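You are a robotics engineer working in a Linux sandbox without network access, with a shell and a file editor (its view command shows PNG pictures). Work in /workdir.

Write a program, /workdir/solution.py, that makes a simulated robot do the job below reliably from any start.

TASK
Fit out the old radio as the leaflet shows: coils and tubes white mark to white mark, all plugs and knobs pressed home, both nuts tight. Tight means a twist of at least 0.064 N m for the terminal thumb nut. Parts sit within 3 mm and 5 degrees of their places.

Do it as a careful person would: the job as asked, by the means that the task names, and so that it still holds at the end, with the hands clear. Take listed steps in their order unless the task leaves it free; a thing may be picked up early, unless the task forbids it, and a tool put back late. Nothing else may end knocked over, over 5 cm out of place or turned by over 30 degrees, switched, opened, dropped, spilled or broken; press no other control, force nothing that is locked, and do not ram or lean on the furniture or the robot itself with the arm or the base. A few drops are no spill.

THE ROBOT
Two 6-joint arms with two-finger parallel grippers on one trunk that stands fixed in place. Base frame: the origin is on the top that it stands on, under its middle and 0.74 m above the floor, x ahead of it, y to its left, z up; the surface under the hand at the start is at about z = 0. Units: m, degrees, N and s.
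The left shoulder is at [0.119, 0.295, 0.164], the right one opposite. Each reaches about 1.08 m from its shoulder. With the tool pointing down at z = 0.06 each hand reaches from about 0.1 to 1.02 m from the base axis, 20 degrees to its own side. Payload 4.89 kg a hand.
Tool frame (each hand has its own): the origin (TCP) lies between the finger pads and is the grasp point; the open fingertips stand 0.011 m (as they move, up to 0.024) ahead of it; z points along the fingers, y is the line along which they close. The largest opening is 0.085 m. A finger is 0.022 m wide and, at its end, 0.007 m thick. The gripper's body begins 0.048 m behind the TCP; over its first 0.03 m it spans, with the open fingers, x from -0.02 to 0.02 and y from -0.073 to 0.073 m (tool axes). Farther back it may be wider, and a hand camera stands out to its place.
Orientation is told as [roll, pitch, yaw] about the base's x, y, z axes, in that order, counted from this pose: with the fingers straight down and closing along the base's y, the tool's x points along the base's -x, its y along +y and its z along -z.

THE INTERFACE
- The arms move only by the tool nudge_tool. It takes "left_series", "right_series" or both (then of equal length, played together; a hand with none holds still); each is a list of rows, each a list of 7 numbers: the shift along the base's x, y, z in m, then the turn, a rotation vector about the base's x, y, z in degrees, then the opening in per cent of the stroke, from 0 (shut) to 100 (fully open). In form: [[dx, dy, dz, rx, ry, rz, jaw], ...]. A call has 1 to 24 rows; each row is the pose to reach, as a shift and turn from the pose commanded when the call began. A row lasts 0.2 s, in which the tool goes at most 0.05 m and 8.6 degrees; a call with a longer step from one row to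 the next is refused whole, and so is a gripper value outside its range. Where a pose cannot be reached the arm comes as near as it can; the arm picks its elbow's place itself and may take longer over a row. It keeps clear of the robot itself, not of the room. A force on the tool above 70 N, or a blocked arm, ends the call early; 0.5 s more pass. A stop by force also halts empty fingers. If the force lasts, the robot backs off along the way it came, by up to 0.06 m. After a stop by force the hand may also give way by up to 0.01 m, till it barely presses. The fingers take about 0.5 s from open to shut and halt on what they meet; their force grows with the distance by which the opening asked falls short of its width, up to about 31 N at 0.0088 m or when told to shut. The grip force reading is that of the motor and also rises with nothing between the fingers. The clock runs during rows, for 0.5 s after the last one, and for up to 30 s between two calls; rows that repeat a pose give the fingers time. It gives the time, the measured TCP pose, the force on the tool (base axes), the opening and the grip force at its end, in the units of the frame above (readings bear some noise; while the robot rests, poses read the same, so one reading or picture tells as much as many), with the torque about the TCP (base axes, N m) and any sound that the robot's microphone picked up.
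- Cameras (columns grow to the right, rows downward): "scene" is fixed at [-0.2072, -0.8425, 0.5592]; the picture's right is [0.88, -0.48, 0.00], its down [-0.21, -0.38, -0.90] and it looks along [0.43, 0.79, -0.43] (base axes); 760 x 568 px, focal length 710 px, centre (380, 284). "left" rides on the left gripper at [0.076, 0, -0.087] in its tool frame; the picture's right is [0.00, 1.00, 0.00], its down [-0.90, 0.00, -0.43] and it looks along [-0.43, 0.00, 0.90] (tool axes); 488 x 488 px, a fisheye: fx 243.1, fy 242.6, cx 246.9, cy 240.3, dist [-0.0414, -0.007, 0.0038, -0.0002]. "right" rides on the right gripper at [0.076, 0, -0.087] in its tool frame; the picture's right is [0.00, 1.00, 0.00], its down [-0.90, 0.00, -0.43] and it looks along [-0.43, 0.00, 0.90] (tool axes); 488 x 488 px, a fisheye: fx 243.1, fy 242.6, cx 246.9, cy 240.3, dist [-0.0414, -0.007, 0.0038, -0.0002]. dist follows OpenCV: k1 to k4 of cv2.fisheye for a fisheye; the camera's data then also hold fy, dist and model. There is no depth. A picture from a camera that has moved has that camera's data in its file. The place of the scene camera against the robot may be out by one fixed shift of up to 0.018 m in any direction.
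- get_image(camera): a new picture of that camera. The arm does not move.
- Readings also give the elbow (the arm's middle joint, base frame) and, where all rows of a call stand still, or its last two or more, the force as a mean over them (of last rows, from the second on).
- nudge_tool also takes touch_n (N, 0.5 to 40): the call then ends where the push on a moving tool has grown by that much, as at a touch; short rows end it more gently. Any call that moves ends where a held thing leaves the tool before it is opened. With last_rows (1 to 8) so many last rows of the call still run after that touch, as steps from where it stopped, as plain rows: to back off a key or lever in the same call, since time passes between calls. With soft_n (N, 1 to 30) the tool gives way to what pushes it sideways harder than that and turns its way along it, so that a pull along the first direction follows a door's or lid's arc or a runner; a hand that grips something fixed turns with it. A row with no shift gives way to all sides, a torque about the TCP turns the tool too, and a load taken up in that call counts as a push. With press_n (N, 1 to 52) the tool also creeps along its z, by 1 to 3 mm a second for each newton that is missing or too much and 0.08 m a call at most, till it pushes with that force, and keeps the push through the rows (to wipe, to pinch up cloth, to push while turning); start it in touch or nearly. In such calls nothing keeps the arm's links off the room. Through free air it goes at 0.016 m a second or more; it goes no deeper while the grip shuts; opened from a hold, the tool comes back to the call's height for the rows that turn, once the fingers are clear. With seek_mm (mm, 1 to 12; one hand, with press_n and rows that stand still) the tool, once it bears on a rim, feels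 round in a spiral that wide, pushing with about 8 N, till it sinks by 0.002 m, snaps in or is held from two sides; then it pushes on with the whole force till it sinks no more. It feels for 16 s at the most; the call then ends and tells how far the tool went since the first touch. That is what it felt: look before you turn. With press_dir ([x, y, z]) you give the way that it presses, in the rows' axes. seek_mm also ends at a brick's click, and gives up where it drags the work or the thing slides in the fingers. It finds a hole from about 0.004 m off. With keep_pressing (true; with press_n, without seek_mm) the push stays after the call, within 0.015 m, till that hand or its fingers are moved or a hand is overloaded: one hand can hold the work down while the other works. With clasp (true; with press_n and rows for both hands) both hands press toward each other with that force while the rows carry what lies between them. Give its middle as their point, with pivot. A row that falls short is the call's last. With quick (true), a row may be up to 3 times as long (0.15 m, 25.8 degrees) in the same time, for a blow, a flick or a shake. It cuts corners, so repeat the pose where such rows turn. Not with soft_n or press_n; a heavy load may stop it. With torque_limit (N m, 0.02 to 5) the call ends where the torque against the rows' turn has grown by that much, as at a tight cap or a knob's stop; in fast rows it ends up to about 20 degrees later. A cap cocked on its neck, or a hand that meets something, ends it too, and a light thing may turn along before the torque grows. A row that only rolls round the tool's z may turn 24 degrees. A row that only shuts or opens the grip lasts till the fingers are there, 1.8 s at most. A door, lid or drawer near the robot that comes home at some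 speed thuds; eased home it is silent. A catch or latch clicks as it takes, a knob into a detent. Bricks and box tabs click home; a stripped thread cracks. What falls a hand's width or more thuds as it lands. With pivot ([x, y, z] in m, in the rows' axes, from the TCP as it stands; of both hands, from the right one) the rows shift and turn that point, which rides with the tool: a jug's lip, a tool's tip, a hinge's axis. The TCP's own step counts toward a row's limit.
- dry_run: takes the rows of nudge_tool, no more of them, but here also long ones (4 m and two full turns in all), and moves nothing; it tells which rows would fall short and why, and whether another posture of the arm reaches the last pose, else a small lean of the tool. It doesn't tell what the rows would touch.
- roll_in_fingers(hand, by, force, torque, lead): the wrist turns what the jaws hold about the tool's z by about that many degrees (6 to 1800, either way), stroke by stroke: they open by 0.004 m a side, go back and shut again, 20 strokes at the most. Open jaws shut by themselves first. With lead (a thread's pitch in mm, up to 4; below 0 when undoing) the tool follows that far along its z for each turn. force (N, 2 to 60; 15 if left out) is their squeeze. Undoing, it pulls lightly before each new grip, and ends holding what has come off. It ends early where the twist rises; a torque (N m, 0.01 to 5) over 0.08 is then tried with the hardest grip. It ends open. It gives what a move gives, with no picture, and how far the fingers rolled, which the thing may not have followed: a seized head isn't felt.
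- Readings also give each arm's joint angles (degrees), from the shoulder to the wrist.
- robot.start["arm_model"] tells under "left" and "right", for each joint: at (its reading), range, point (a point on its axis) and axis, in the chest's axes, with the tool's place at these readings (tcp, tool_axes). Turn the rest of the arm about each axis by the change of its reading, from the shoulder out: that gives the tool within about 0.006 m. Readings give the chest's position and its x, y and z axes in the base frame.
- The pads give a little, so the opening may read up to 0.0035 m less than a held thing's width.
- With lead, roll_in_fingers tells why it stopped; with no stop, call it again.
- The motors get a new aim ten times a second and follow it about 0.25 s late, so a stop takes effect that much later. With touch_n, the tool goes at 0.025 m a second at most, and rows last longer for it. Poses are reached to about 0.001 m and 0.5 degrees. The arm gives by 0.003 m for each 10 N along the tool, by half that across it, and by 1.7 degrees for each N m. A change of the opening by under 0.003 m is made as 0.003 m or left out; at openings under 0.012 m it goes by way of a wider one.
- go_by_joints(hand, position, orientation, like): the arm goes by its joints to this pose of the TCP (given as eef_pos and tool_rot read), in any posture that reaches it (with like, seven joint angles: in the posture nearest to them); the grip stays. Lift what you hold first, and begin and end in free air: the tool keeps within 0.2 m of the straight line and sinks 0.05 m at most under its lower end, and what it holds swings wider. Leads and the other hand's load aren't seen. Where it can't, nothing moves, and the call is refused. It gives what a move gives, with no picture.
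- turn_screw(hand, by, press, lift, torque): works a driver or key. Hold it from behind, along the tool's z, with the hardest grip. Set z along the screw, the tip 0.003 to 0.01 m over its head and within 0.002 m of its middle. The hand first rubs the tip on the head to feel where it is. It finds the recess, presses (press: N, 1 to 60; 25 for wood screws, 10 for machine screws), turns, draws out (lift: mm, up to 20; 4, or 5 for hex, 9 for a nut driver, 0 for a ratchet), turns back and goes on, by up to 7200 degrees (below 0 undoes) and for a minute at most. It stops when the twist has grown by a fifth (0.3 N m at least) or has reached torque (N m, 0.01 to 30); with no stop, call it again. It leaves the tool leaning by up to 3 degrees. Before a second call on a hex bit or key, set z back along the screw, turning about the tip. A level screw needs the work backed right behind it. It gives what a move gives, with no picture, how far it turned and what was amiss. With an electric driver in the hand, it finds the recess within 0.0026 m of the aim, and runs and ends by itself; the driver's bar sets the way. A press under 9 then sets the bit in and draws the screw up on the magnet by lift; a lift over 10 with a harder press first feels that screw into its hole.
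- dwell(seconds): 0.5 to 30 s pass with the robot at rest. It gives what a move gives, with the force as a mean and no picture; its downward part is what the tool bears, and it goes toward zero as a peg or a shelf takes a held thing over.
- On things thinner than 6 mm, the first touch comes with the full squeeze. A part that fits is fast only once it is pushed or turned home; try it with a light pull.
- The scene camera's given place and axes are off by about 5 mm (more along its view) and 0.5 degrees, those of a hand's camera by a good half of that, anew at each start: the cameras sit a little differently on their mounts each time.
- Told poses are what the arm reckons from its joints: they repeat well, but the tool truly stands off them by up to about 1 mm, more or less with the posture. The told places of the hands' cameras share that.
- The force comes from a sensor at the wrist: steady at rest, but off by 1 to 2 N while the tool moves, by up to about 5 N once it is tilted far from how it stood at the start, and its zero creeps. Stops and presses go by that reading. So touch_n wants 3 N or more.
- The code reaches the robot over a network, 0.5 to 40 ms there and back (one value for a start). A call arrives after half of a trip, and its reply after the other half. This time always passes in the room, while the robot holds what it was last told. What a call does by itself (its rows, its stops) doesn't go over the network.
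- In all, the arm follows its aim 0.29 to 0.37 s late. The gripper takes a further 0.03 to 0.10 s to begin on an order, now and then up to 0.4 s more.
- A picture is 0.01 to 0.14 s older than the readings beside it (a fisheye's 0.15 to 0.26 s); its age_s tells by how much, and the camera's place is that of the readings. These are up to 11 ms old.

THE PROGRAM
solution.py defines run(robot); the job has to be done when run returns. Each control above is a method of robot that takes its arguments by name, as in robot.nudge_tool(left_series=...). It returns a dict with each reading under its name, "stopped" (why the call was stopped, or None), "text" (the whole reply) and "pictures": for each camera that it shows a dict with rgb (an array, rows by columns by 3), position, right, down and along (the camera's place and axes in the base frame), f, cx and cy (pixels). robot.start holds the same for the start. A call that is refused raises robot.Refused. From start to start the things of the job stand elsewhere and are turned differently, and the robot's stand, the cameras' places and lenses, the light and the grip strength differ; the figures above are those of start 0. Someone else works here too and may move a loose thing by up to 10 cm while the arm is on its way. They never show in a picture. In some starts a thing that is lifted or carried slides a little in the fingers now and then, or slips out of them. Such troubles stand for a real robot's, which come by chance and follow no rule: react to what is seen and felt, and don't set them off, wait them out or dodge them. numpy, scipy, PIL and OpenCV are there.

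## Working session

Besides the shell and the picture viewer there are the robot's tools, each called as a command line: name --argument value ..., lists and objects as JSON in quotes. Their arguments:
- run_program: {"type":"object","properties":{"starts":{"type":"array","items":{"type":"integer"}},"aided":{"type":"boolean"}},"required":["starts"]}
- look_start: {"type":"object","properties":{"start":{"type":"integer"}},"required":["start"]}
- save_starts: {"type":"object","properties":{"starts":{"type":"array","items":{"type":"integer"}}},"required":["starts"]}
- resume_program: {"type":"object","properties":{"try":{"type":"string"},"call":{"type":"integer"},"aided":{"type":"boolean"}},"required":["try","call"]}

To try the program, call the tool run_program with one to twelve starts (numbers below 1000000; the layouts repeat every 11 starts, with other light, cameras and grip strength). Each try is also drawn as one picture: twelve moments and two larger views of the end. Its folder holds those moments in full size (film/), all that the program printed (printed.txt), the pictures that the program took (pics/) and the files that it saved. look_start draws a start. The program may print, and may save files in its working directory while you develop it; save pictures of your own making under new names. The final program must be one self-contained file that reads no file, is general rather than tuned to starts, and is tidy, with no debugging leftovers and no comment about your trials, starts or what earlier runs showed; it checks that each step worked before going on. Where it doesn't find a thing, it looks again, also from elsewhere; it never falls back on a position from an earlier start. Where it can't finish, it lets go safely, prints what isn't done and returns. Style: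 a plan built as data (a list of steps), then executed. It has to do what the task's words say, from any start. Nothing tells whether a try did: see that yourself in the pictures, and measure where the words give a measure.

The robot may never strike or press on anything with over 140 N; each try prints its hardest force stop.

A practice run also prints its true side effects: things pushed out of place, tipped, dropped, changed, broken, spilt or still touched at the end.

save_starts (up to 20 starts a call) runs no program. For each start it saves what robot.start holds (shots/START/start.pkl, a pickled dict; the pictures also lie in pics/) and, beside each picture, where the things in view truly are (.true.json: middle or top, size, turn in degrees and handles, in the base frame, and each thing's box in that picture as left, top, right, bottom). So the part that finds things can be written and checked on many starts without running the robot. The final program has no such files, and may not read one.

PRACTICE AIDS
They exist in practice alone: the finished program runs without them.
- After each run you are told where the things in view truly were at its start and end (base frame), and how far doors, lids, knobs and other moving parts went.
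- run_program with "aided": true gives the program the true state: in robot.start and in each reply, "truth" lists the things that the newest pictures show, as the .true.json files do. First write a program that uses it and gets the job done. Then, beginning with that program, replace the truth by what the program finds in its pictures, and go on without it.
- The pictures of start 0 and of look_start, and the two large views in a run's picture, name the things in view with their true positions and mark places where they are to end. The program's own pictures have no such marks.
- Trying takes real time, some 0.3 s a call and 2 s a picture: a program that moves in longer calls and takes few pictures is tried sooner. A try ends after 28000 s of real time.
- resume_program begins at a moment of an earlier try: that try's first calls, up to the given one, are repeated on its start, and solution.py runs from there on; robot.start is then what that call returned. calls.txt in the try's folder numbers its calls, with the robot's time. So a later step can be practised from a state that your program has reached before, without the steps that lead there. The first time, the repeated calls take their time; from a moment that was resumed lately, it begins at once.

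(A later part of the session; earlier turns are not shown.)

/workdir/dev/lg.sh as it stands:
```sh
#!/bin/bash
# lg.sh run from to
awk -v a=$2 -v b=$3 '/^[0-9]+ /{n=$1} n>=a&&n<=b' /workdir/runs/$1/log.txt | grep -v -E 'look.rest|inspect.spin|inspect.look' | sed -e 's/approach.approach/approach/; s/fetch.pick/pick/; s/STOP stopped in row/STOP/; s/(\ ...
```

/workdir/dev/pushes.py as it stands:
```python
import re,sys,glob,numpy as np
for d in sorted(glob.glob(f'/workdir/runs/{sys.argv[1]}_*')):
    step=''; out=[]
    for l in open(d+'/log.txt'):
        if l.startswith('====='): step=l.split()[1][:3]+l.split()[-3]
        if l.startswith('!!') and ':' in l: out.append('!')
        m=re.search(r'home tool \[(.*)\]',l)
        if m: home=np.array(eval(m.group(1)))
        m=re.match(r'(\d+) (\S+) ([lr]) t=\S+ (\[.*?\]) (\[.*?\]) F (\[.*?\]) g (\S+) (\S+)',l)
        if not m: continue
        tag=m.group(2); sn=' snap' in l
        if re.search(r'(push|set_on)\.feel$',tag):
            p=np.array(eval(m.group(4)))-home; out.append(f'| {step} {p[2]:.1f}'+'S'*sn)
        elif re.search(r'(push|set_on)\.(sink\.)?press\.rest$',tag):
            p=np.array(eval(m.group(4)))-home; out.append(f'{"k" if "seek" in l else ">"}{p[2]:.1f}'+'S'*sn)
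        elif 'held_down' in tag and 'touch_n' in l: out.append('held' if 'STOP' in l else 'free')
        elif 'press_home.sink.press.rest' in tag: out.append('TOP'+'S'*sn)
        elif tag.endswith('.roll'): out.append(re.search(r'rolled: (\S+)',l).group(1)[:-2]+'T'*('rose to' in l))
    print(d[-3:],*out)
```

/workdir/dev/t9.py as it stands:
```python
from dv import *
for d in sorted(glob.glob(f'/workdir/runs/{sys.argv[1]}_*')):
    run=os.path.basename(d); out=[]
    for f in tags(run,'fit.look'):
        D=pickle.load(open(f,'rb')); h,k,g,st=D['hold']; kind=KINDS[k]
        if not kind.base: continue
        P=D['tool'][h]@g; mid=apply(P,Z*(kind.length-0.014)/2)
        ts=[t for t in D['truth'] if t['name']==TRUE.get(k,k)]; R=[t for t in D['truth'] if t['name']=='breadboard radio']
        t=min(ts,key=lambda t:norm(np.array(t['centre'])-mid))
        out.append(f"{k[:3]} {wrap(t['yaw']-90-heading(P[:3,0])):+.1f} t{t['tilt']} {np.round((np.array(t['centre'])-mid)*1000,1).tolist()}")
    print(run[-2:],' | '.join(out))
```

run_program --starts '[33,34,35,36,37,38,39,40,41,42,43]' --aided true

```text
start 33: the program ran to its end; ended at 1044 s after 566 calls; force stops 0; side effects: none; picture: runs/016_start33/film.png
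truly, at the start (base frame, m): breadboard radio middle [0.221, -0.039, 0.033], turned 79.0 degrees; green radio coil middle [0.504, 0.275, 0.017], turned 39.0 degrees; red radio coil middle [0.44, -0.008, 0.017], turned -123.0 degrees; detector tube middle [0.116, 0.274, 0.017], turned 111.0 degrees; amplifier tube middle [0.468, 0.184, 0.017], turned -69.0 degrees; amplifier tube middle [0.433, 0.099, 0.017], turned 117.0 degrees; amplifier tube middle [0.241, 0.393, 0.017], turned 129.0 degrees; tuning dial middle [0.306, -0.38, 0.013], turned 61.0 degrees; tuning dial middle [0.424, -0.431, 0.013], turned -55.0 degrees; filament knob middle [0.437, -0.177, 0.013], turned 166.0 degrees; terminal thumb nut middle [0.375, -0.221, 0.006], turned 6.0 degrees; terminal thumb nut middle [0.407, -0.282, 0.006], turned 79.0 degrees; leaflet middle [0.622, -0.04, 0.133], turned -90.0 degrees; tube holder middle [0.333, 0.255, 0.01], turned -90.0 degrees
truly, at the end (base frame, m): breadboard radio middle [0.221, -0.039, 0.033], turned 79.0 degrees; green radio coil middle [0.143, -0.167, 0.068], turned 79.0 degrees; red radio coil middle [0.165, -0.056, 0.068], turned 79.0 degrees; detector tube middle [0.175, -0.001, 0.081], turned 79.0 degrees; amplifier tube middle [0.186, 0.053, 0.081], turned 79.0 degrees; amplifier tube middle [0.154, -0.112, 0.081], turned 79.0 degrees; amplifier tube middle [0.197, 0.109, 0.081], turned 79.0 degrees; tuning dial middle [0.238, -0.173, 0.066], turned 65.0 degrees; tuning dial middle [0.254, -0.088, 0.066], turned -51.0 degrees; filament knob middle [0.274, -0.008, 0.054], turned 170.0 degrees; terminal thumb nut middle [0.287, 0.05, 0.043], turned -50.0 degrees; terminal thumb nut middle [0.297, 0.099, 0.043], turned 87.0 degrees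; leaflet middle [0.622, -0.04, 0.133], turned -90.0 degrees; tube holder middle [0.333, 0.255, 0.01], turned -90.0 degrees
amplifier tube in socket 5: it has moved in the fingers
The radio is fitted out.
wall 2448 sim 1044.1 calls 566

start 34: the program ran to its end; ended at 1119 s after 580 calls; force stops 0; side effects: none; picture: runs/016_start34/film.png
truly, at the start (base frame, m): breadboard radio middle [0.312, -0.053, 0.033], turned -12.0 degrees; green radio coil middle [0.48, 0.266, 0.017], turned -160.0 degrees; red radio coil middle [0.206, 0.153, 0.017], turned 2.0 degrees; detector tube middle [0.271, 0.119, 0.017], turned -141.0 degrees; amplifier tube middle [0.103, 0.152, 0.017], turned 108.0 degrees; amplifier tube middle [0.234, 0.38, 0.017], turned -99.0 degrees; amplifier tube middle [0.463, 0.158, 0.017], turned 16.0 degrees; tuning dial middle [0.363, -0.371, 0.013], turned 99.0 degrees; tuning dial middle [0.219, -0.39, 0.013], turned -104.0 degrees; filament knob middle [0.314, -0.238, 0.013], turned 50.0 degrees; terminal thumb nut middle [0.164, -0.263, 0.006], turned 89.0 degrees; terminal thumb nut middle [0.2, -0.204, 0.006], turned -170.0 degrees; leaflet middle [0.628, -0.081, 0.133], turned -91.0 degrees; tube holder middle [0.333, 0.255, 0.01], turned -90.0 degrees
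truly, at the end (base frame, m): breadboard radio middle [0.312, -0.053, 0.033], turned -12.0 degrees; green radio coil middle [0.187, 0.027, 0.068], turned -12.0 degrees; red radio coil middle [0.296, 0.004, 0.068], turned -12.0 degrees; detector tube middle [0.351, -0.008, 0.081], turned -12.0 degrees; amplifier tube middle [0.406, -0.02, 0.081], turned -12.0 degrees; amplifier tube middle [0.46, -0.032, 0.081], turned -12.0 degrees; amplifier tube middle [0.241, 0.016, 0.081], turned -12.0 degrees; tuning dial middle [0.178, -0.067, 0.066], turned 100.0 degrees; tuning dial middle [0.262, -0.085, 0.066], turned -102.0 degrees; filament knob middle [0.342, -0.107, 0.054], turned 48.0 degrees; terminal thumb nut middle [0.449, -0.132, 0.043], turned 108.0 degrees; terminal thumb nut middle [0.4, -0.121, 0.043], turned 177.0 degrees; leaflet middle [0.628, -0.081, 0.133], turned -91.0 degrees; tube holder middle [0.333, 0.255, 0.01], turned -90.0 degrees
red coil in socket 3: it has swung round in the fingers
tuning dial on shaft 1: it is no longer where it was seen
tuning dial on shaft 1: it is no longer where it was seen
tuning dial on shaft 2: it is no longer where it was seen
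The radio is fitted out.
wall 2491 sim 1119.1 calls 580

start 35: the program ran to its end; ended at 1259 s after 765 calls; force stops 0; side effects: none; picture: runs/016_start35/film.png
truly, at the start (base frame, m): breadboard radio middle [0.216, -0.018, 0.033], turned 89.0 degrees; green radio coil middle [0.43, 0.388, 0.017], turned -41.0 degrees; red radio coil middle [0.41, 0.235, 0.017], turned 58.0 degrees; detector tube middle [0.209, 0.453, 0.017], turned 176.0 degrees; amplifier tube middle [0.079, 0.272, 0.017], turned 101.0 degrees; amplifier tube middle [0.382, 0.115, 0.017], turned -17.0 degrees; amplifier tube middle [0.312, 0.42, 0.017], turned -57.0 degrees; tuning dial middle [0.052, -0.223, 0.013], turned 142.0 degrees; tuning dial middle [0.481, -0.28, 0.013], turned 139.0 degrees; filament knob middle [0.361, -0.079, 0.013], turned -78.0 degrees; terminal thumb nut middle [0.426, -0.122, 0.006], turned 148.0 degrees; terminal thumb nut middle [0.14, -0.275, 0.006], turned 175.0 degrees; leaflet middle [0.583, 0.008, 0.133], turned -89.0 degrees; tube holder middle [0.283, 0.305, 0.01], turned -90.0 degrees
truly, at the end (base frame, m): breadboard radio middle [0.216, -0.018, 0.033], turned 89.0 degrees; green radio coil middle [0.162, -0.157, 0.068], turned 89.0 degrees; red radio coil middle [0.164, -0.045, 0.068], turned 89.0 degrees; detector tube middle [0.165, 0.011, 0.081], turned 89.0 degrees; amplifier tube middle [0.167, 0.124, 0.081], turned 89.0 degrees; amplifier tube middle [0.163, -0.101, 0.081], turned 89.0 degrees; amplifier tube middle [0.166, 0.067, 0.081], turned 89.0 degrees; tuning dial middle [0.258, -0.06, 0.066], turned 135.0 degrees; tuning dial middle [0.256, -0.146, 0.066], turned 137.0 degrees; filament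 knob middle [0.263, 0.022, 0.054], turned -79.0 degrees; terminal thumb nut middle [0.266, 0.082, 0.043], turned 143.0 degrees; terminal thumb nut middle [0.47, 0.33, 0.006], turned -127.0 degrees; leaflet middle [0.583, 0.008, 0.133], turned -89.0 degrees
green coil in socket 1: it has swung round in the fingers
tuning dial on shaft 2: it is no longer where it was seen
thumb nut on terminal 2: the left hand has lost its hold
The thumb nut has slipped out of the left hand.
thumb nut on terminal 2: it does not go on its post
thumb nut on terminal 2: it does not go on its post
thumb nut on terminal 2: it does not go on its post
thumb nut on terminal 2: it does not go on its post
thumb nut on terminal 2: it does not go on its post
thumb nut on terminal 2: it does not go on its post
thumb nut on terminal 2: it does not go on its post
thumb nut on terminal 2: it does not go on its post
thumb nut on terminal 2: the right hand has lost its hold
The thumb nut has slipped out of the right hand.
Not done: thumb nut on terminal 2
wall 2819 sim 1259.4 calls 765

start 36: the program ran to its end; ended at 1077 s after 547 calls; force stops 0; side effects: none; picture: runs/016_start36/film.png
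truly, at the start (base frame, m): breadboard radio middle [0.4, -0.011, 0.033], turned 84.0 degrees; green radio coil middle [0.243, 0.133, 0.017], turned -141.0 degrees; red radio coil middle [0.166, 0.138, 0.017], turned 85.0 degrees; detector tube middle [0.492, 0.244, 0.017], turned 149.0 degrees; amplifier tube middle [0.303, 0.38, 0.017], turned -102.0 degrees; amplifier tube middle [0.473, 0.382, 0.017], turned 94.0 degrees; amplifier tube middle [0.172, 0.273, 0.017], turned 20.0 degrees; tuning dial middle [0.184, -0.025, 0.013], turned -80.0 degrees; tuning dial middle [0.232, -0.352, 0.013], turned 158.0 degrees; filament knob middle [0.505, -0.375, 0.013], turned 30.0 degrees; terminal thumb nut middle [0.36, -0.298, 0.006], turned -128.0 degrees; leaflet middle [0.631, -0.053, 0.133], turned -90.0 degrees; tube holder middle [0.333, 0.255, 0.01], turned -90.0 degrees
truly, at the end (base frame, m): breadboard radio middle [0.399, -0.011, 0.033], turned 85.0 degrees; green radio coil middle [0.334, -0.145, 0.068], turned 85.0 degrees; red radio coil middle [0.345, -0.034, 0.068], turned 85.0 degrees; detector tube middle [0.35, 0.022, 0.081], turned 85.0 degrees; amplifier tube middle [0.355, 0.078, 0.081], turned 85.0 degrees; amplifier tube middle [0.339, -0.089, 0.081], turned 85.0 degrees; amplifier tube middle [0.361, 0.134, 0.081], turned 85.0 degrees; tuning dial middle [0.429, -0.142, 0.066], turned -84.0 degrees; tuning dial middle [0.437, -0.057, 0.066], turned 152.0 degrees; filament knob middle [0.449, 0.025, 0.054], turned 25.0 degrees; terminal thumb nut middle [0.457, 0.084, 0.043], turned -146.0 degrees; terminal thumb nut middle [0.461, 0.134, 0.043], turned -72.0 degrees; leaflet middle [0.631, -0.053, 0.133], turned -90.0 degrees; tube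 holder middle [0.333, 0.255, 0.01], turned -90.0 degrees
The radio is fitted out.
wall 2428 sim 1077.0 calls 547

start 37: the program ran to its end; ended at 1093 s after 584 calls; force stops 0; side effects: none; picture: runs/016_start37/film.png
truly, at the start (base frame, m): breadboard radio middle [0.404, 0.049, 0.033], turned 92.0 degrees; red radio coil middle [0.294, 0.484, 0.017], turned -49.0 degrees; detector tube middle [0.469, 0.476, 0.017], turned 159.0 degrees; amplifier tube middle [0.234, 0.107, 0.017], turned 36.0 degrees; amplifier tube middle [0.332, 0.267, 0.017], turned 62.0 degrees; amplifier tube middle [0.273, 0.185, 0.017], turned -24.0 degrees; tuning dial middle [0.221, -0.108, 0.013], turned 108.0 degrees; tuning dial middle [0.191, -0.317, 0.013], turned -95.0 degrees; filament knob middle [0.255, -0.002, 0.013], turned 5.0 degrees; terminal thumb nut middle [0.442, -0.393, 0.006], turned 132.0 degrees; terminal thumb nut middle [0.465, -0.321, 0.006], turned -17.0 degrees; leaflet middle [0.615, 0.038, 0.133], turned -90.0 degrees; tube holder middle [0.333, 0.355, 0.01], turned -90.0 degrees
truly, at the end (base frame, m): breadboard radio middle [0.404, 0.049, 0.033], turned 92.0 degrees; green radio coil middle [0.358, -0.093, 0.068], turned 92.0 degrees; red radio coil middle [0.353, 0.019, 0.068], turned 92.0 degrees; detector tube middle [0.351, 0.075, 0.081], turned 92.0 degrees; amplifier tube middle [0.355, -0.037, 0.081], turned 92.0 degrees; amplifier tube middle [0.346, 0.187, 0.081], turned 92.0 degrees; amplifier tube middle [0.348, 0.131, 0.081], turned 92.0 degrees; tuning dial middle [0.451, -0.077, 0.066], turned 111.0 degrees; tuning dial middle [0.447, 0.009, 0.066], turned -94.0 degrees; filament knob middle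 [0.448, 0.091, 0.054], turned 10.0 degrees; terminal thumb nut middle [0.445, 0.201, 0.043], turned -123.0 degrees; terminal thumb nut middle [0.448, 0.151, 0.043], turned -48.0 degrees; leaflet middle [0.615, 0.038, 0.133], turned -90.0 degrees
amplifier tube in socket 2: it has swung round in the fingers
The radio is fitted out.
wall 2624 sim 1092.9 calls 584

start 38: the simulator could not run this start; take another

start 39: the program ran to its end; ended at 1119 s after 596 calls; force stops 0; side effects: none; picture: runs/016_start39/film.png
truly, at the start (base frame, m): breadboard radio middle [0.288, 0.026, 0.033], turned -88.0 degrees; red radio coil middle [0.429, 0.171, 0.017], turned 152.0 degrees; detector tube middle [0.428, 0.067, 0.017], turned 169.0 degrees; amplifier tube middle [0.344, 0.476, 0.017], turned 119.0 degrees; amplifier tube middle [0.485, 0.402, 0.017], turned -39.0 degrees; amplifier tube middle [0.444, 0.284, 0.017], turned -41.0 degrees; tuning dial middle [0.234, -0.389, 0.013], turned -70.0 degrees; tuning dial middle [0.407, -0.354, 0.013], turned 8.0 degrees; filament knob middle [0.474, -0.23, 0.013], turned 29.0 degrees; terminal thumb nut middle [0.486, -0.06, 0.006], turned 106.0 degrees; terminal thumb nut middle [0.395, -0.201, 0.006], turned 85.0 degrees; leaflet middle [0.62, 0.066, 0.133], turned -89.0 degrees
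truly, at the end (base frame, m): breadboard radio middle [0.288, 0.026, 0.033], turned -88.0 degrees; green radio coil middle [0.335, 0.168, 0.068], turned -88.0 degrees; red radio coil middle [0.339, 0.056, 0.068], turned -88.0 degrees; detector tube middle [0.341, 0.0, 0.081], turned -88.0 degrees; amplifier tube middle [0.345, -0.112, 0.081], turned -88.0 degrees; amplifier tube middle [0.343, -0.056, 0.081], turned -88.0 degrees; amplifier tube middle [0.337, 0.112, 0.081], turned -88.0 degrees; tuning dial middle [0.244, 0.067, 0.066], turned -71.0 degrees; tuning dial middle [0.241, 0.152, 0.066], turned 8.0 degrees; filament knob middle [0.244, -0.016, 0.054], turned 31.0 degrees; terminal thumb nut middle [0.246, -0.126, 0.043], turned 84.0 degrees; terminal thumb nut middle [0.244, -0.076, 0.043], turned 70.0 degrees; leaflet middle [0.62, 0.066, 0.133], turned -89.0 degrees; tube holder middle [0.333, 0.355, 0.01], turned -90.0 degrees
green coil in socket 1: the right hand has lost its hold
green coil in socket 1: it does not lie in the fingers as it should
The green coil has slipped out of the right hand.
tuning dial on shaft 2: it is no longer where it was seen
The radio is fitted out.
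wall 2491 sim 1119.4 calls 596

start 40: the program ran to its end; ended at 846 s after 526 calls; force stops 0; side effects: none; picture: runs/016_start40/film.png
truly, at the start (base frame, m): breadboard radio middle [0.215, -0.075, 0.033], turned -100.0 degrees; green radio coil middle [0.536, 0.332, 0.017], turned 79.0 degrees; detector tube middle [0.431, -0.005, 0.017], turned 154.0 degrees; amplifier tube middle [0.406, 0.11, 0.017], turned -123.0 degrees; amplifier tube middle [0.294, 0.366, 0.02], turned 37.0 degrees; tuning dial middle [0.197, -0.325, 0.013], turned 179.0 degrees; tuning dial middle [0.441, -0.242, 0.013], turned -48.0 degrees; filament knob middle [0.436, -0.115, 0.013], turned -96.0 degrees; terminal thumb nut middle [0.363, -0.338, 0.006], turned 149.0 degrees; terminal thumb nut middle [0.356, -0.462, 0.006], turned 60.0 degrees; leaflet middle [0.622, -0.04, 0.133], turned -90.0 degrees
truly, at the end (base frame, m): breadboard radio middle [0.215, -0.075, 0.033], turned -100.0 degrees; green radio coil middle [0.354, -0.205, 0.017], turned 1.0 degrees; red radio coil middle [0.114, 0.19, 0.017], turned 55.0 degrees; detector tube middle [0.431, -0.005, 0.017], turned 154.0 degrees; amplifier tube middle [0.178, 0.35, 0.017], turned -37.0 degrees; amplifier tube middle [0.406, 0.11, 0.017], turned -123.0 degrees; amplifier tube middle [0.294, 0.366, 0.02], turned 37.0 degrees; tuning dial middle [0.197, -0.325, 0.013], turned 179.0 degrees; tuning dial middle [0.441, -0.242, 0.013], turned -48.0 degrees; filament knob middle [0.436, -0.115, 0.013], turned -96.0 degrees; terminal thumb nut middle [0.363, -0.338, 0.006], turned 149.0 degrees; terminal thumb nut middle [0.356, -0.462, 0.006], turned 60.0 degrees; leaflet middle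 [0.622, -0.04, 0.133], turned -90.0 degrees; tube holder middle [0.333, 0.255, 0.01], turned -90.0 degrees
green coil in socket 1: it does not go on its seat
green coil in socket 1: it does not go on its seat
green coil in socket 1: it does not go on its seat
green coil in socket 1: it does not go on its seat
green coil in socket 1: it does not go on its seat
green coil in socket 1: it does not go on its seat
green coil in socket 1: it does not go on its seat
green coil in socket 1: it does not go on its seat
green coil in socket 1: it does not go on its seat
green coil in socket 1: it does not go on its seat
Not done: green coil in socket 1
Not done: red coil in socket 3
Not done: detector tube in socket 4
Not done: amplifier tube in socket 2
Not done: amplifier tube in socket 5
Not done: amplifier tube in socket 6
Not done: tuning dial on shaft 1
Not done: tuning dial on shaft 2
Not done: filament knob on shaft 3
Not done: thumb nut on terminal 1
Not done: thumb nut on terminal 2
wall 2074 sim 845.5 calls 526

start 41: the program ran to its end; ended at 1099 s after 551 calls; force stops 0; side effects: none; picture: runs/016_start41/film.png
truly, at the start (base frame, m): breadboard radio middle [0.278, -0.077, 0.033], turned -29.0 degrees; green radio coil middle [0.451, 0.187, 0.017], turned -23.0 degrees; red radio coil middle [0.179, 0.271, 0.017], turned 29.0 degrees; detector tube middle [0.318, 0.153, 0.021], turned -131.0 degrees; amplifier tube middle [0.243, 0.361, 0.017], turned -66.0 degrees; amplifier tube middle [0.462, 0.403, 0.017], turned 45.0 degrees; amplifier tube middle [0.194, 0.14, 0.017], turned 141.0 degrees; tuning dial middle [0.359, -0.348, 0.013], turned -90.0 degrees; tuning dial middle [0.172, -0.344, 0.013], turned -126.0 degrees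; filament knob middle [0.265, -0.523, 0.013], turned 130.0 degrees; terminal thumb nut middle [0.562, -0.356, 0.006], turned -19.0 degrees; terminal thumb nut middle [0.449, -0.377, 0.006], turned -174.0 degrees; leaflet middle [0.626, 0.067, 0.133], turned -91.0 degrees; tube holder middle [0.333, 0.255, 0.01], turned -90.0 degrees
truly, at the end (base frame, m): breadboard radio middle [0.277, -0.078, 0.033], turned -30.0 degrees; green radio coil middle [0.181, 0.036, 0.068], turned -30.0 degrees; red radio coil middle [0.278, -0.019, 0.068], turned -30.0 degrees; detector tube middle [0.327, -0.047, 0.081], turned -30.0 degrees; amplifier tube middle [0.425, -0.102, 0.081], turned -30.0 degrees; amplifier tube middle [0.229, 0.009, 0.081], turned -30.0 degrees; amplifier tube middle [0.376, -0.074, 0.081], turned -30.0 degrees; tuning dial middle [0.145, -0.051, 0.066], turned -89.0 degrees; tuning dial middle [0.219, -0.094, 0.066], turned -128.0 degrees; filament knob middle [0.289, -0.138, 0.054], turned 141.0 degrees; terminal thumb nut middle [0.383, -0.194, 0.043], turned 69.0 degrees; terminal thumb nut middle [0.34, -0.169, 0.043], turned 158.0 degrees; leaflet middle [0.626, 0.067, 0.133], turned -91.0 degrees; tube holder middle [0.333, 0.255, 0.01], turned -90.0 degrees
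The radio is fitted out.
wall 2487 sim 1099.0 calls 551

start 42: the program ran to its end; ended at 761 s after 504 calls; force stops 0; side effects: none; picture: runs/016_start42/film.png
truly, at the start (base frame, m): breadboard radio middle [0.311, -0.05, 0.033], turned -92.0 degrees; green radio coil middle [0.482, 0.14, 0.017], turned 98.0 degrees; red radio coil middle [0.546, 0.331, 0.017], turned -100.0 degrees; detector tube middle [0.299, 0.407, 0.017], turned -58.0 degrees; amplifier tube middle [0.175, 0.361, 0.017], turned -67.0 degrees; amplifier tube middle [0.083, 0.168, 0.017], turned 95.0 degrees; amplifier tube middle [0.497, 0.243, 0.017], turned 124.0 degrees; tuning dial middle [0.559, -0.321, 0.013], turned -177.0 degrees; tuning dial middle [0.468, -0.162, 0.013], turned -176.0 degrees; terminal thumb nut middle [0.445, -0.047, 0.006], turned 10.0 degrees; terminal thumb nut middle [0.326, -0.326, 0.006], turned -23.0 degrees; leaflet middle [0.632, -0.03, 0.133], turned -90.0 degrees; tube holder middle [0.333, 0.255, 0.01], turned -90.0 degrees
truly, at the end (base frame, m): breadboard radio middle [0.311, -0.05, 0.033], turned -92.0 degrees; green radio coil middle [0.437, -0.294, 0.017], turned 1.0 degrees; red radio coil middle [0.546, 0.331, 0.017], turned -100.0 degrees; detector tube middle [0.299, 0.407, 0.017], turned -58.0 degrees; amplifier tube middle [0.175, 0.361, 0.017], turned -67.0 degrees; amplifier tube middle [0.083, 0.168, 0.017], turned 95.0 degrees; amplifier tube middle [0.497, 0.243, 0.017], turned 124.0 degrees; tuning dial middle [0.559, -0.321, 0.013], turned -177.0 degrees; tuning dial middle [0.468, -0.162, 0.013], turned -176.0 degrees; filament knob middle [0.099, -0.259, 0.013], turned -124.0 degrees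; terminal thumb nut middle [0.445, -0.047, 0.006], turned 10.0 degrees; terminal thumb nut middle [0.326, -0.326, 0.006], turned -23.0 degrees; leaflet middle [0.632, -0.03, 0.133], turned -90.0 degrees; tube holder middle [0.333, 0.255, 0.01], turned -90.0 degrees
green coil in socket 1: it does not go on its seat
green coil in socket 1: it does not go on its seat
green coil in socket 1: it does not go on its seat
green coil in socket 1: it does not go on its seat
green coil in socket 1: it does not go on its seat
green coil in socket 1: it does not go on its seat
green coil in socket 1: it has moved in the fingers
green coil in socket 1: it does not go on its seat
green coil in socket 1: it has moved in the fingers
green coil in socket 1: it does not go on its seat
Not done: green coil in socket 1
Not done: red coil in socket 3
Not done: detector tube in socket 4
Not done: amplifier tube in socket 2
Not done: amplifier tube in socket 5
Not done: amplifier tube in socket 6
Not done: tuning dial on shaft 1
Not done: tuning dial on shaft 2
Not done: filament knob on shaft 3
Not done: thumb nut on terminal 1
Not done: thumb nut on terminal 2
wall 1931 sim 761.4 calls 504

start 43: the program ran to its end; ended at 1115 s after 566 calls; force stops 0; side effects: none; picture: runs/016_start43/film.png
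truly, at the start (base frame, m): breadboard radio middle [0.311, -0.028, 0.033], turned -91.0 degrees; green radio coil middle [0.127, 0.127, 0.017], turned 122.0 degrees; red radio coil middle [0.518, 0.189, 0.017], turned -22.0 degrees; detector tube middle [0.457, 0.107, 0.017], turned 85.0 degrees; amplifier tube middle [0.433, 0.417, 0.017], turned 124.0 degrees; amplifier tube middle [0.386, 0.426, 0.017], turned -46.0 degrees; amplifier tube middle [0.086, 0.265, 0.017], turned -54.0 degrees; tuning dial middle [0.4, -0.438, 0.013], turned 61.0 degrees; tuning dial middle [0.21, -0.407, 0.013], turned -129.0 degrees; filament knob middle [0.461, -0.197, 0.013], turned -63.0 degrees; terminal thumb nut middle [0.347, -0.352, 0.006], turned -173.0 degrees; terminal thumb nut middle [0.323, -0.284, 0.006], turned 19.0 degrees; leaflet middle [0.622, -0.04, 0.133], turned -90.0 degrees; tube holder middle [0.333, 0.255, 0.01], turned -90.0 degrees
truly, at the end (base frame, m): breadboard radio middle [0.311, -0.028, 0.033], turned -91.0 degrees; green radio coil middle [0.364, 0.112, 0.068], turned -91.0 degrees; red radio coil middle [0.363, 0.0, 0.068], turned -91.0 degrees; detector tube middle [0.363, -0.056, 0.081], turned -91.0 degrees; amplifier tube middle [0.362, -0.112, 0.081], turned -91.0 degrees; amplifier tube middle [0.364, 0.056, 0.081], turned -91.0 degrees; amplifier tube middle [0.361, -0.168, 0.081], turned -91.0 degrees; tuning dial middle [0.27, 0.101, 0.066], turned 60.0 degrees; tuning dial middle [0.269, 0.015, 0.066], turned -148.0 degrees; filament knob middle [0.264, -0.067, 0.054], turned -64.0 degrees; terminal thumb nut middle [0.261, -0.177, 0.043], turned -158.0 degrees; terminal thumb nut middle [0.262, -0.127, 0.043], turned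 -26.0 degrees; leaflet middle [0.622, -0.04, 0.133], turned -90.0 degrees; tube holder middle [0.333, 0.255, 0.01], turned -90.0 degrees
The radio is fitted out.
wall 2573 sim 1114.9 calls 566
```

```bash
cd /workdir; python3 dev/pushes.py 016 | cut -c1-900; cd dev; python3 t9.py 016 | cut -c1-400
```

```text
t33 | gre1 10.2 >-0.6S | red3 14.4 >13.2 >11.8 >10.4 k2.4 >-4.6S | det4 11.9 >-0.8S | amp2 12.3 >0.7S ! | amp5 10.8 >1.1S | amp6 12.2 >10.8 >5.5 >-0.9S | tun1 0.7 >-4.8S | tun2 0.6 >-4.3S | fil3 10.3 k1.0 >-0.9S | thu1 4.8 720 720 710T 1T | thu2 4.2 720 720 700T 1T
t34 | gre1 11.7 >0.3S ! | red3 9.9 >-0.2S | det4 11.9 >0.5S | amp2 12.3 >1.5S | amp5 12.7 >1.2S | amp6 11.7 >1.9S ! ! | tun1 11.1 k2.0 >-4.0S ! | tun2 10.3 k1.6 >-3.7S | fil3 13.1 k4.0 >-0.8S | thu1 5.0 720 720 668T 1T | thu2 8.9 >4.5 720 720 681T 1T
t35 ! | gre1 9.4 >0.8S | red3 12.6 >0.7S | det4 12.3 >1.1S | amp2 13.5 >2.1S | amp5 13.1 >1.9S | amp6 12.3 >1.4S | tun1 1.0 >-1.0S ! | tun2 1.1 >-0.3S | fil3 1.5 >-0.1S | thu1 8.6 >5.2 720 720 710T 1T ! | thu2 0.3 ! | thu2 -0.5 ! | thu2 0.1 ! | thu2 9.2 >9.0 k-0.7 ! | thu2 -0.2 ! | thu2 0.0 ! | thu2 -0.3 ! | thu2 0.1 ! ! !
t36 | gre1 12.0 >2.3S | red3 9.6 >1.2S | det4 9.0 >1.4S | amp2 12.0 >2.6S | amp5 11.9 >2.5S | amp6 10.1 >2.0S | tun1 10.3 k1.1 >-0.2S | tun2 1.3 >-0.8S | fil3 11.2 k1.7 >0.3S | thu1 5.5 720 720 710T 0T | thu2 5.2 720 720 710T 1T
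t37 | gre1 11.0 >0.7S | red3 12.1 >0.3S | det4 12.1 >0.7S ! | amp2 11.8 >1.0S | amp5 10.9 >1.5S | amp6 12.1 >1.1S | tun1 11.0 k0.8 >-4.2S | tun2 0.9 >-4.0S | fil3 1.6 >-2.8S | thu1 5.0 720 720 720 1T 1T | thu2 5.2 720 720 681T 1T
t39 ! ! | gre1 9.8 >1.5S | red3 12.5 >1.0S | det4 12.0 >0.7S | amp2 13.8 >2.4S | amp5 14.9 >14.5 k6.4 >0.9S | amp6 13.3 >1.8S | tun1 1.2 >-4.3S ! | tun2 1.8 >0.2S | fil3 1.7 >-1.2S | thu1 9.1 >5.4 720 720 681T 1T | thu2 5.8 720 720 672T 1T
t40 | gre1 13.3 >13.2 k13.4 >13.3 ! | gre1 13.4 >13.3 k13.5 >13.2 ! | gre1 13.8 >13.7 k13.6 >13.5 ! | gre1 13.7 >13.6 k13.8 >13.6 ! | gre1 13.6 >13.4 k13.7 >13.5 ! | gre1 13.3 >13.3 k13.1 >13.1 ! | gre1 13.6 >13.5 k13.5 >13.3 ! | gre1 13.7 >13.6 k13.8 >13.4 ! | gre1 13.8 >13.7 k13.7 >13.6 ! | gre1 13.1 >13.0 k13.2 >13.2 ! ! ! ! ! ! ! ! ! ! ! !
t41 | gre1 11.9 >0.0S | red3 14.3 >13.8 k5.7 >0.5S | det4 10.4 >1.1S | amp2 11.9 >1.4S | amp5 13.3 >2.4S | amp6 13.4 >2.2S | tun1 2.0 >-3.6S | tun2 11.2 k2.1 >-3.9S | fil3 10.9 k2.2 >-2.9S | thu1 5.0 720 720 705T 0T | thu2 9.9 >5.9 720 720 681T 0T
t42 | gre1 14.1 >13.5 k12.8 >12.1 ! | gre1 13.5 >13.2 k12.2 >11.5 ! | gre1 13.7 >13.6 k13.5 >13.1 ! | gre1 13.7 >13.4 k13.3 >12.7 ! | gre1 13.5 >13.0 k13.4 >12.1 >11.6 ! | gre1 13.5 >13.3 k12.6 >11.8 ! ! | gre1 14.0 >14.0 k13.9 >13.8 ! ! | gre1 13.0 >12.9 k13.0 >12.8 ! ! ! ! ! ! ! ! ! ! ! !
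t43 | gre1 11.9 >-0.4S | red3 11.6 >-0.2S | det4 11.7 >-0.1S | amp2 10.4 >0.9S | amp5 12.8 >1.4S | amp6 12.0 >0.8S | tun1 1.2 >-3.8S | tun2 1.5 >-4.0S | fil3 10.4 k1.3 >-3.1S | thu1 4.9 720 720 720 8T 0T | thu2 4.7 720 720 720 1T 0T
33 gre +0.0 t0 [0.3, -0.3, -0.3] | red +0.2 t4 [-0.0, 2.8, -1.5] | det -0.7 t0 [-0.6, -0.2, 0.6] | amp +1.1 t0 [-0.3, -0.2, -0.5] | amp +0.0 t4 [1.0, 0.2, 0.3] | amp -0.2 t1 [-0.0, 0.5, -0.3] | amp -4.9 t0 [-0.3, -0.7, 0.3]
34 gre +0.4 t0 [-0.1, 0.5, 0.2] | red +0.1 t1 [0.2, -0.4, 0.1] | det +1.2 t1 [-1.2, 0.6, -0.1] | amp -0.9 t1 [0.3, 0.1, -0.7] | amp -0.9 t2 [0.4, 0.1, -0.3] | amp -0.8 t1 [0.0, 0.4, -0.5]
35 gre -0.7 t0 [-0.8, 0.2, -0.4] | red +0.3 t1 [-0.3, -0.5, 0.2] | det +1.0 t1 [-0.3, -0.1, 0.0] | amp -0.2 t2 [0.3, 0.1, -0.5] | amp -0.9 t1 [-0.5, 0.3, -0.3] | amp -0.7 t0 [0.4, 0.3, -0.6]
36 gre -0.1 t1 [-0.6, -0.1, -1.3] | red +0.4 t0 [-0.6, -0.0, -0.3] | det +0.5 t0 [-0.5, -0.1, 0.4] | amp -0.3 t0 [-0.5, 0.8, -0.3] | amp +0.0 t1 [-0.1, -0.2, -1.1] | amp +0.4 t0 [-0.4, 0.1, -0.1]
37 gre +0.6 t0 [-0.2, 0.7, -0.5] | red +0.7 t1 [-0.2, -0.1, -0.7] | det +0.6 t0 [0.1, -0.3, -0.6] | amp +0.6 t0 [-0.0, -0.2, -0.4] | amp +0.8 t1 [0.1, 0.2, -0.6] | amp +0.6 t1 [-0.3, -0.3, 0.0]
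39 gre +0.8 t0 [0.5, 0.2, -0.5] | red +1.6 t0 [0.4, -0.1, 0.8] | det -0.6 t1 [-0.1, 0.1, 1.0] | amp -1.0 t1 [-0.0, -0.2, -1.4] | amp +1.6 t3 [0.1, 2.2, -0.1] | amp -1.1 t1 [-0.1, -0.0, -0.3]
40 gre -0.5 t0 [-0.2, 0.4, 0.2] | gre +0.4 t0 [-0.3, 0.3, 0.4] | gre +0.7 t0 [0.1, 0.4, 0.1] | gre +0.5 t0 [-0.3, 0.3, 0.6] | gre +1.0 t0 [0.3, -0.3, 0.3] | gre -0.4 t0 [0.3, -0.3, 0.1] | gre -0.3 t0 [0.2, 0.1, 0.9] | gre +0.3 t1 [0.3, 0.1, 1.1] | gre +0.4 t1 [0.4, -0.2, -0.1] | gre +0.0 t0 [0.1, -0.3, 0.4]
41 gre +2.2 t0 [0.2, -0.4, 0.8] | red +0.1 t3 [-1.4, 0.7, 0.5] | det +0.1 t0 [0.2, 0.1, 1.6] | amp +1.2 t1 [-0.8, 0.3, 0.2] | amp -0.8 t1 [0.3, 0.4, -0.4] | amp -1.6 t1 [0.4, 0.1, -0.4]
42 gre +0.3 t0 [-0.5, 0.4, -0.2] | gre +0.9 t0 [-1.1, -0.3, -0.1] | gre -0.1 t0 [0.1, 0.3, -0.1] | gre +1.0 t0 [0.1, 0.4, -0.1] | gre +0.2 t0 [-0.6, 0.5, -0.6] | gre +0.2 t1 [-0.0, -0.2, 0.4] | gre -0.1 t0 [-0.5, 0.0, 0.1] | gre -0.1 t0 [-0.4, -0.5, -0.4] | gre +1.0 t0 [-0.5, -0.4, 0.7] | gre +0.2 t0 [-0.6, 0.1, 0.2]
43 gre +1.6 t0 [-1.1, 0.1, -0.2] | red +1.6 t0 [-0.6, 0.4, 0.7] | det -1.6 t0 [-0.9, -0.0, 0.7] | amp -0.2 t0 [-1.0, -0.4, 0.1] | amp -1.3 t0 [-0.4, 0.6, -0.1] | amp +0.9 t0 [-0.6, -0.3, 0.7]
```

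```bash
cd /workdir; dev/lg.sh 016_start40 30 110 230
```

```text
30 survey.calibrate.travel.drive r t=37.5 [209.3, -79.9, 140.2] [-0.1, -0.1, -90.0] F [0.1, -0.1, -0.4] g 85.1 0.1    
32 survey.calibrate.look IMG right
33 survey.calibrate.spin r t=40.0 [209.4, -79.9, 140.2] [-0.1, -0.1, 0.3] F [-0.3, 0.7, -0.4] g 85.1 0.1    
35 survey.calibrate.look IMG right
36 survey.calibrate.spin r t=42.4 [209.3, -79.9, 140.0] [0.0, -0.1, 90.1] F [0.2, -0.3, -0.3] g 85.1 0.0    
38 survey.calibrate.look IMG right
   fit survey.calibrate sup 0.59 d [-0.2, -1.2, -0.0] [-0.0, 0.0, 0.0] cam [-1.94, -3.15, -2.26, -0.47, 0.3, 0.21]
39 survey.calibrate.travel.make_way.drive r t=46.3 [419.6, -57.9, 346.7] [0.2, 0.2, 74.8] F [-0.1, -0.2, -0.6] g 85.1 0.1    
40 survey.calibrate.travel.drive l t=51.0 [208.0, -79.6, 139.7] [0.0, 0.1, -90.0] F [0.3, 0.4, -0.1] g 85.1 0.0    
42 survey.calibrate.look IMG left
43 survey.calibrate.spin l t=53.5 [208.3, -79.5, 139.5] [0.2, -0.1, 0.1] F [0.1, 0.5, 0.2] g 85.1 0.2    
45 survey.calibrate.look IMG left
46 survey.calibrate.spin l t=55.9 [208.4, -79.5, 140.2] [-0.3, -0.1, 90.1] F [0.3, 0.2, 0.3] g 85.1 0.1    
48 survey.calibrate.look IMG left
   fit survey.calibrate sup 0.81 d [-6.2, 5.6, 0.0] [-0.0, 0.1, 0.1] cam [-0.02, 0.23, 0.86, -0.34, -0.04, -0.18]
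   fit survey.refit_holder sup 0.68 d [-2.9, 0.7, -0.1] [0.0, 0.0, 0.1] cam 
   grasp green coil left direct at [541.9, 330.4, 16.4] tilt 2 w 31.5 spare 0.016
49 pick.approach.travel.drive l t=72.8 [508.0, 304.4, 103.9] [-0.6, -1.5, -12.0] F [0.3, 0.7, 0.5] g 47.3 0.1    
50 pick.approach.travel.drive l t=73.8 [517.3, 339.9, 91.8] [-0.1, -1.9, -20.1] F [0.4, 0.9, 0.3] g 47.3 0.1    
52 pick.approach.look IMG left
   fit pick.approach.confirm.fit_resting sup 0.67 d [0.1, -0.8, -0.0] [-0.3, 0.3, 0.0] cam 
53 pick.settle.glide l t=75.5 [517.3, 339.6, 80.1] [0.2, -1.9, -20.2] F [0.3, 0.4, 0.3] g 47.3 0.1    
54 pick.settle.glide l t=76.3 [518.0, 340.9, 75.3] [0.1, -2.4, -20.7] F [0.2, 0.4, 0.2] g 47.3 0.1    
55 pick.settle.glide l t=77.1 [517.3, 339.6, 70.9] [-0.4, -2.4, -20.7] F [0.3, 0.5, 0.2] g 47.3 0.1    
56 pick.feel l t=79.5 [518.7, 339.3, 26.5] [-0.4, -2.4, -20.7] F [0.0, 0.7, 0.2] g 47.3 0.1 {'touch_n': 6}   
57 pick.shut.grip.rest l t=80.9 [518.7, 339.3, 26.7] [-0.4, -2.4, -20.7] F [0.1, 0.6, 0.2] g 31.2 36.9    
   hold left green coil hand over [8.5, 0.0, 10.9] axis [-1.0, 0.0, 0.004] x -180.0
58 pick.glide l t=82.5 [516.3, 340.3, 92.1] [-0.4, -2.4, -20.7] F [0.2, 0.4, -0.4] g 31.2 36.8    
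60 pick.look IMG left
   fit pick.locate.refit sup 0.69 d [-1.2, -0.2, 1.2] [0.5, 1.0, 0.0] cam 
61 hand_over.travel.drive l t=86.4 [329.2, 1.3, 213.3] [-0.3, -45.4, -90.0] F [0.2, 1.5, -2.8] g 31.2 36.9    
62 hand_over.travel.drive r t=88.8 [329.9, -101.5, 302.0] [-0.4, -45.1, 90.3] F [-2.1, 0.5, -0.4] g 58.1 0.0    
64 hand_over.look IMG left
66 hand_over.look IMG right
   fit hand_over.locate.refit sup 0.39 d [2.2, -0.5, -1.6] [-0.1, -3.1, 0.0] cam 
   fit hand_over.locate.refit sup 0.42 d [2.4, -0.2, -5.5] [0.2, 5.5, -0.0] cam 
   fit hand_over.locate.refit sup 0.38 d [2.5, -1.3, -1.0] [-0.3, -5.5, 0.0] cam 
   fit hand_over.locate.refit sup 0.28 d [1.2, -1.0, -3.6] [0.7, 6.8, -0.0] cam 
   fit hand_over.locate.refit sup 0.27 d [-2.3, -0.1, -2.3] [0.3, 5.4, 0.0] cam 
   fit hand_over.locate.refit sup 0.34 d [6.1, -0.1, -0.9] [0.5, -3.8, 0.0] cam 
   fit hand_over.locate.refit sup 0.32 d [3.4, 0.6, -3.2] [-0.7, 0.6, 0.0] cam 
   fit hand_over.locate.refit sup 0.35 d [1.3, -0.5, -9.8] [0.6, -5.8, -0.0] cam 
   fit hand_over.locate.refit sup 0.27 d [-3.8, 0.7, -2.1] [-0.3, 0.6, -0.0] cam 
   fit hand_over.locate.refit sup 0.24 d [-1.5, -0.4, 9.7] [0.3, 9.8, 0.0] cam 
   fit hand_over.locate.refit sup 0.32 d [0.3, 0.2, -1.9] [-0.8, -3.7, -0.0] cam 
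   fit hand_over.locate.refit sup 0.19 d [-1.8, -0.8, -8.5] [0.1, -1.9, 0.0] cam 
   fit hand_over.locate.refit sup 0.32 d [-0.3, 0.0, -0.5] [0.1, -1.8, -0.0] cam 
67 hand_over.glide r t=91.7 [329.3, -81.9, 276.6] [-0.2, -47.9, 89.8] F [-2.9, 1.0, -0.7] g 58.1 0.0    
68 hand_over.feel r t=94.9 [329.9, -37.4, 236.0] [-0.2, -47.9, 89.8] F [-2.5, 1.3, 0.7] g 58.1 0.2 {'touch_n': 7}   
69 hand_over.shut.grip.rest r t=96.3 [329.6, -37.4, 236.0] [0.0, -47.9, 89.7] F [-3.2, 0.4, 0.9] g 35.2 35.6    
   hold right green coil inspect [0.1, -0.0, 53.7] axis [0.001, -0.0, -1.0] x 0.0
70 hand_over.grip.rest l t=97.7 [329.6, 1.4, 213.1] [-0.3, -45.4, -90.0] F [-0.3, 1.4, -2.3] g 58.1 0.0    
71 hand_over.glide l t=98.7 [329.0, 29.8, 242.0] [-0.3, -45.5, -89.9] F [0.1, 1.1, -2.3] g 58.1 0.0    
72 inspect.present.travel.drive l t=100.0 [329.1, 29.5, 243.3] [-0.2, -42.2, -90.4] F [-0.3, 1.1, -2.1] g 84.7 0.0    
73 inspect.show.face.spin r t=101.6 [329.9, -38.2, 235.7] [-47.4, -7.1, 173.3] F [-2.7, 1.7, 0.2] g 35.2 36.0    
75 inspect.show.look IMG left
76 inspect.show.face.spin r t=103.8 [330.0, -37.6, 236.1] [-20.9, -44.2, 118.5] F [-2.9, 1.8, 0.1] g 35.2 35.1    
78 inspect.show.look IMG left
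79 inspect.show.face.spin r t=106.1 [330.0, -37.6, 235.6] [35.2, -34.5, 38.5] F [-2.8, 1.1, 0.8] g 35.2 35.8    
81 inspect.show.look IMG left
82 inspect.show.face.spin r t=108.3 [330.1, -37.7, 235.9] [47.5, 7.6, -6.8] F [-2.4, 1.6, -0.3] g 35.2 35.7    
84 inspect.show.look IMG left
85 inspect.show.face.spin r t=110.7 [330.0, -37.8, 236.1] [20.4, 44.5, -62.1] F [-2.4, 1.1, 0.0] g 35.2 35.8    
87 inspect.show.look IMG left
88 inspect.show.face.spin r t=112.8 [330.1, -37.9, 235.4] [-35.7, 34.6, -142.0] F [-2.7, 2.2, 0.4] g 35.2 36.0    
90 inspect.show.look IMG left
   fit inspect sup 0.66 d [2.3, -0.5, 2.2] [-0.4, -2.9, 0.0] cam [-0.17, -0.43, 0.18, 0.02, -0.01, 0.01]
91 inspect.show.face.spin r t=114.5 [330.1, -37.9, 235.6] [-34.2, 35.9, -139.2] F [-2.0, 2.1, 0.0] g 35.2 35.4    
93 inspect.show.look IMG left
94 inspect.show.face.spin r t=118.9 [329.9, -37.4, 236.3] [-45.5, -17.7, 163.4] F [-2.1, 1.5, -0.1] g 35.2 35.7    
96 inspect.show.look IMG left
97 inspect.glide l t=121.0 [329.5, 63.4, 280.9] [-0.2, -42.2, -90.4] F [-0.2, 1.2, -2.2] g 84.7 0.0    
   fit inspect sup 0.68 d [-0.0, -0.0, 0.1] [-0.0, 0.1, 1.7] cam [-0.22, -0.31, 0.39, 0.02, -0.01, 0.01]
   hold right green coil fit [2.4, 0.5, 51.4] axis [-0.049, -0.009, -0.999] x -79.7
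98 fit.travel.make_way.drive l t=123.3 [371.6, 228.7, 389.3] [-0.1, -0.4, -84.7] F [0.1, 0.2, 0.1] g 84.7 0.1    
99 fit.travel.drive r t=128.8 [305.8, 22.9, 166.7] [9.1, 9.4, -17.6] F [-0.1, 0.6, 0.0] g 35.2 35.4    
100 fit.travel.drive r t=131.4 [290.0, 54.9, 147.4] [-0.5, -2.8, -89.3] F [-0.2, 0.5, 0.0] g 35.2 35.4    
102 fit.look IMG right
   fit fit.refit_radio sup 0.62 d [-5.3, -5.6, -0.2] [0.0, -0.0, 0.1] cam 
   fit fit.check_grip.refit sup 0.27 d [4.2, 0.0, 0.1] [4.4, -3.8, -0.0] cam 
103 fit.settle.glide r t=133.3 [285.3, 61.3, 119.9] [-0.5, -2.8, -89.2] F [-0.3, 0.4, 0.3] g 35.2 35.3    
104 fit.settle.glide r t=134.1 [285.5, 61.1, 117.1] [-0.5, -2.7, -89.7] F [-0.1, -0.4, -0.5] g 35.2 35.2    
105 fit.settle.glide r t=134.9 [285.5, 61.1, 112.6] [-0.5, -2.7, -89.7] F [0.6, 0.0, -0.3] g 35.2 35.3    
   home tool [285.2, 61.1, 92.4]
106 fit.push.feel r t=136.6 [285.0, 61.3, 105.7] [-0.5, -2.8, -89.7] F [-0.4, 0.5, 0.6] g 35.2 35.8 {'touch_n': 5} STOP 6 : touch
107 fit.push.sink.press.rest r t=139.6 [285.0, 61.3, 105.6] [-0.4, -2.6, -89.7] F [-2.1, 1.6, 28.1] g 35.2 35.6 {'press_n': 28.0, 'press_dir': [0, 0, -1], 'soft_n': 2}   
108 fit.push.sink.press r t=140.4 [283.8, 58.8, 105.7] [-0.6, -3.0, -89.7] F [-0.4, 1.0, 3.2] g 35.2 35.1    
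109 fit.push.press.rest r t=157.4 [283.4, 62.0, 105.8] [-1.0, -3.1, -89.2] F [-2.2, 0.2, 6.8] g 35.2 35.4 {'press_n': 9, 'press_dir': [0, 0, -1], 'seek_mm': 3}   the right tool went since the first touch: [-0.0004, 0.0029, 0.0]
110 fit.push.press r t=158.3 [283.3, 62.2, 105.8] [-0.8, -3.3, -89.3] F [-1.0, -1.0, 4.5] g 35.2 36.0    
```

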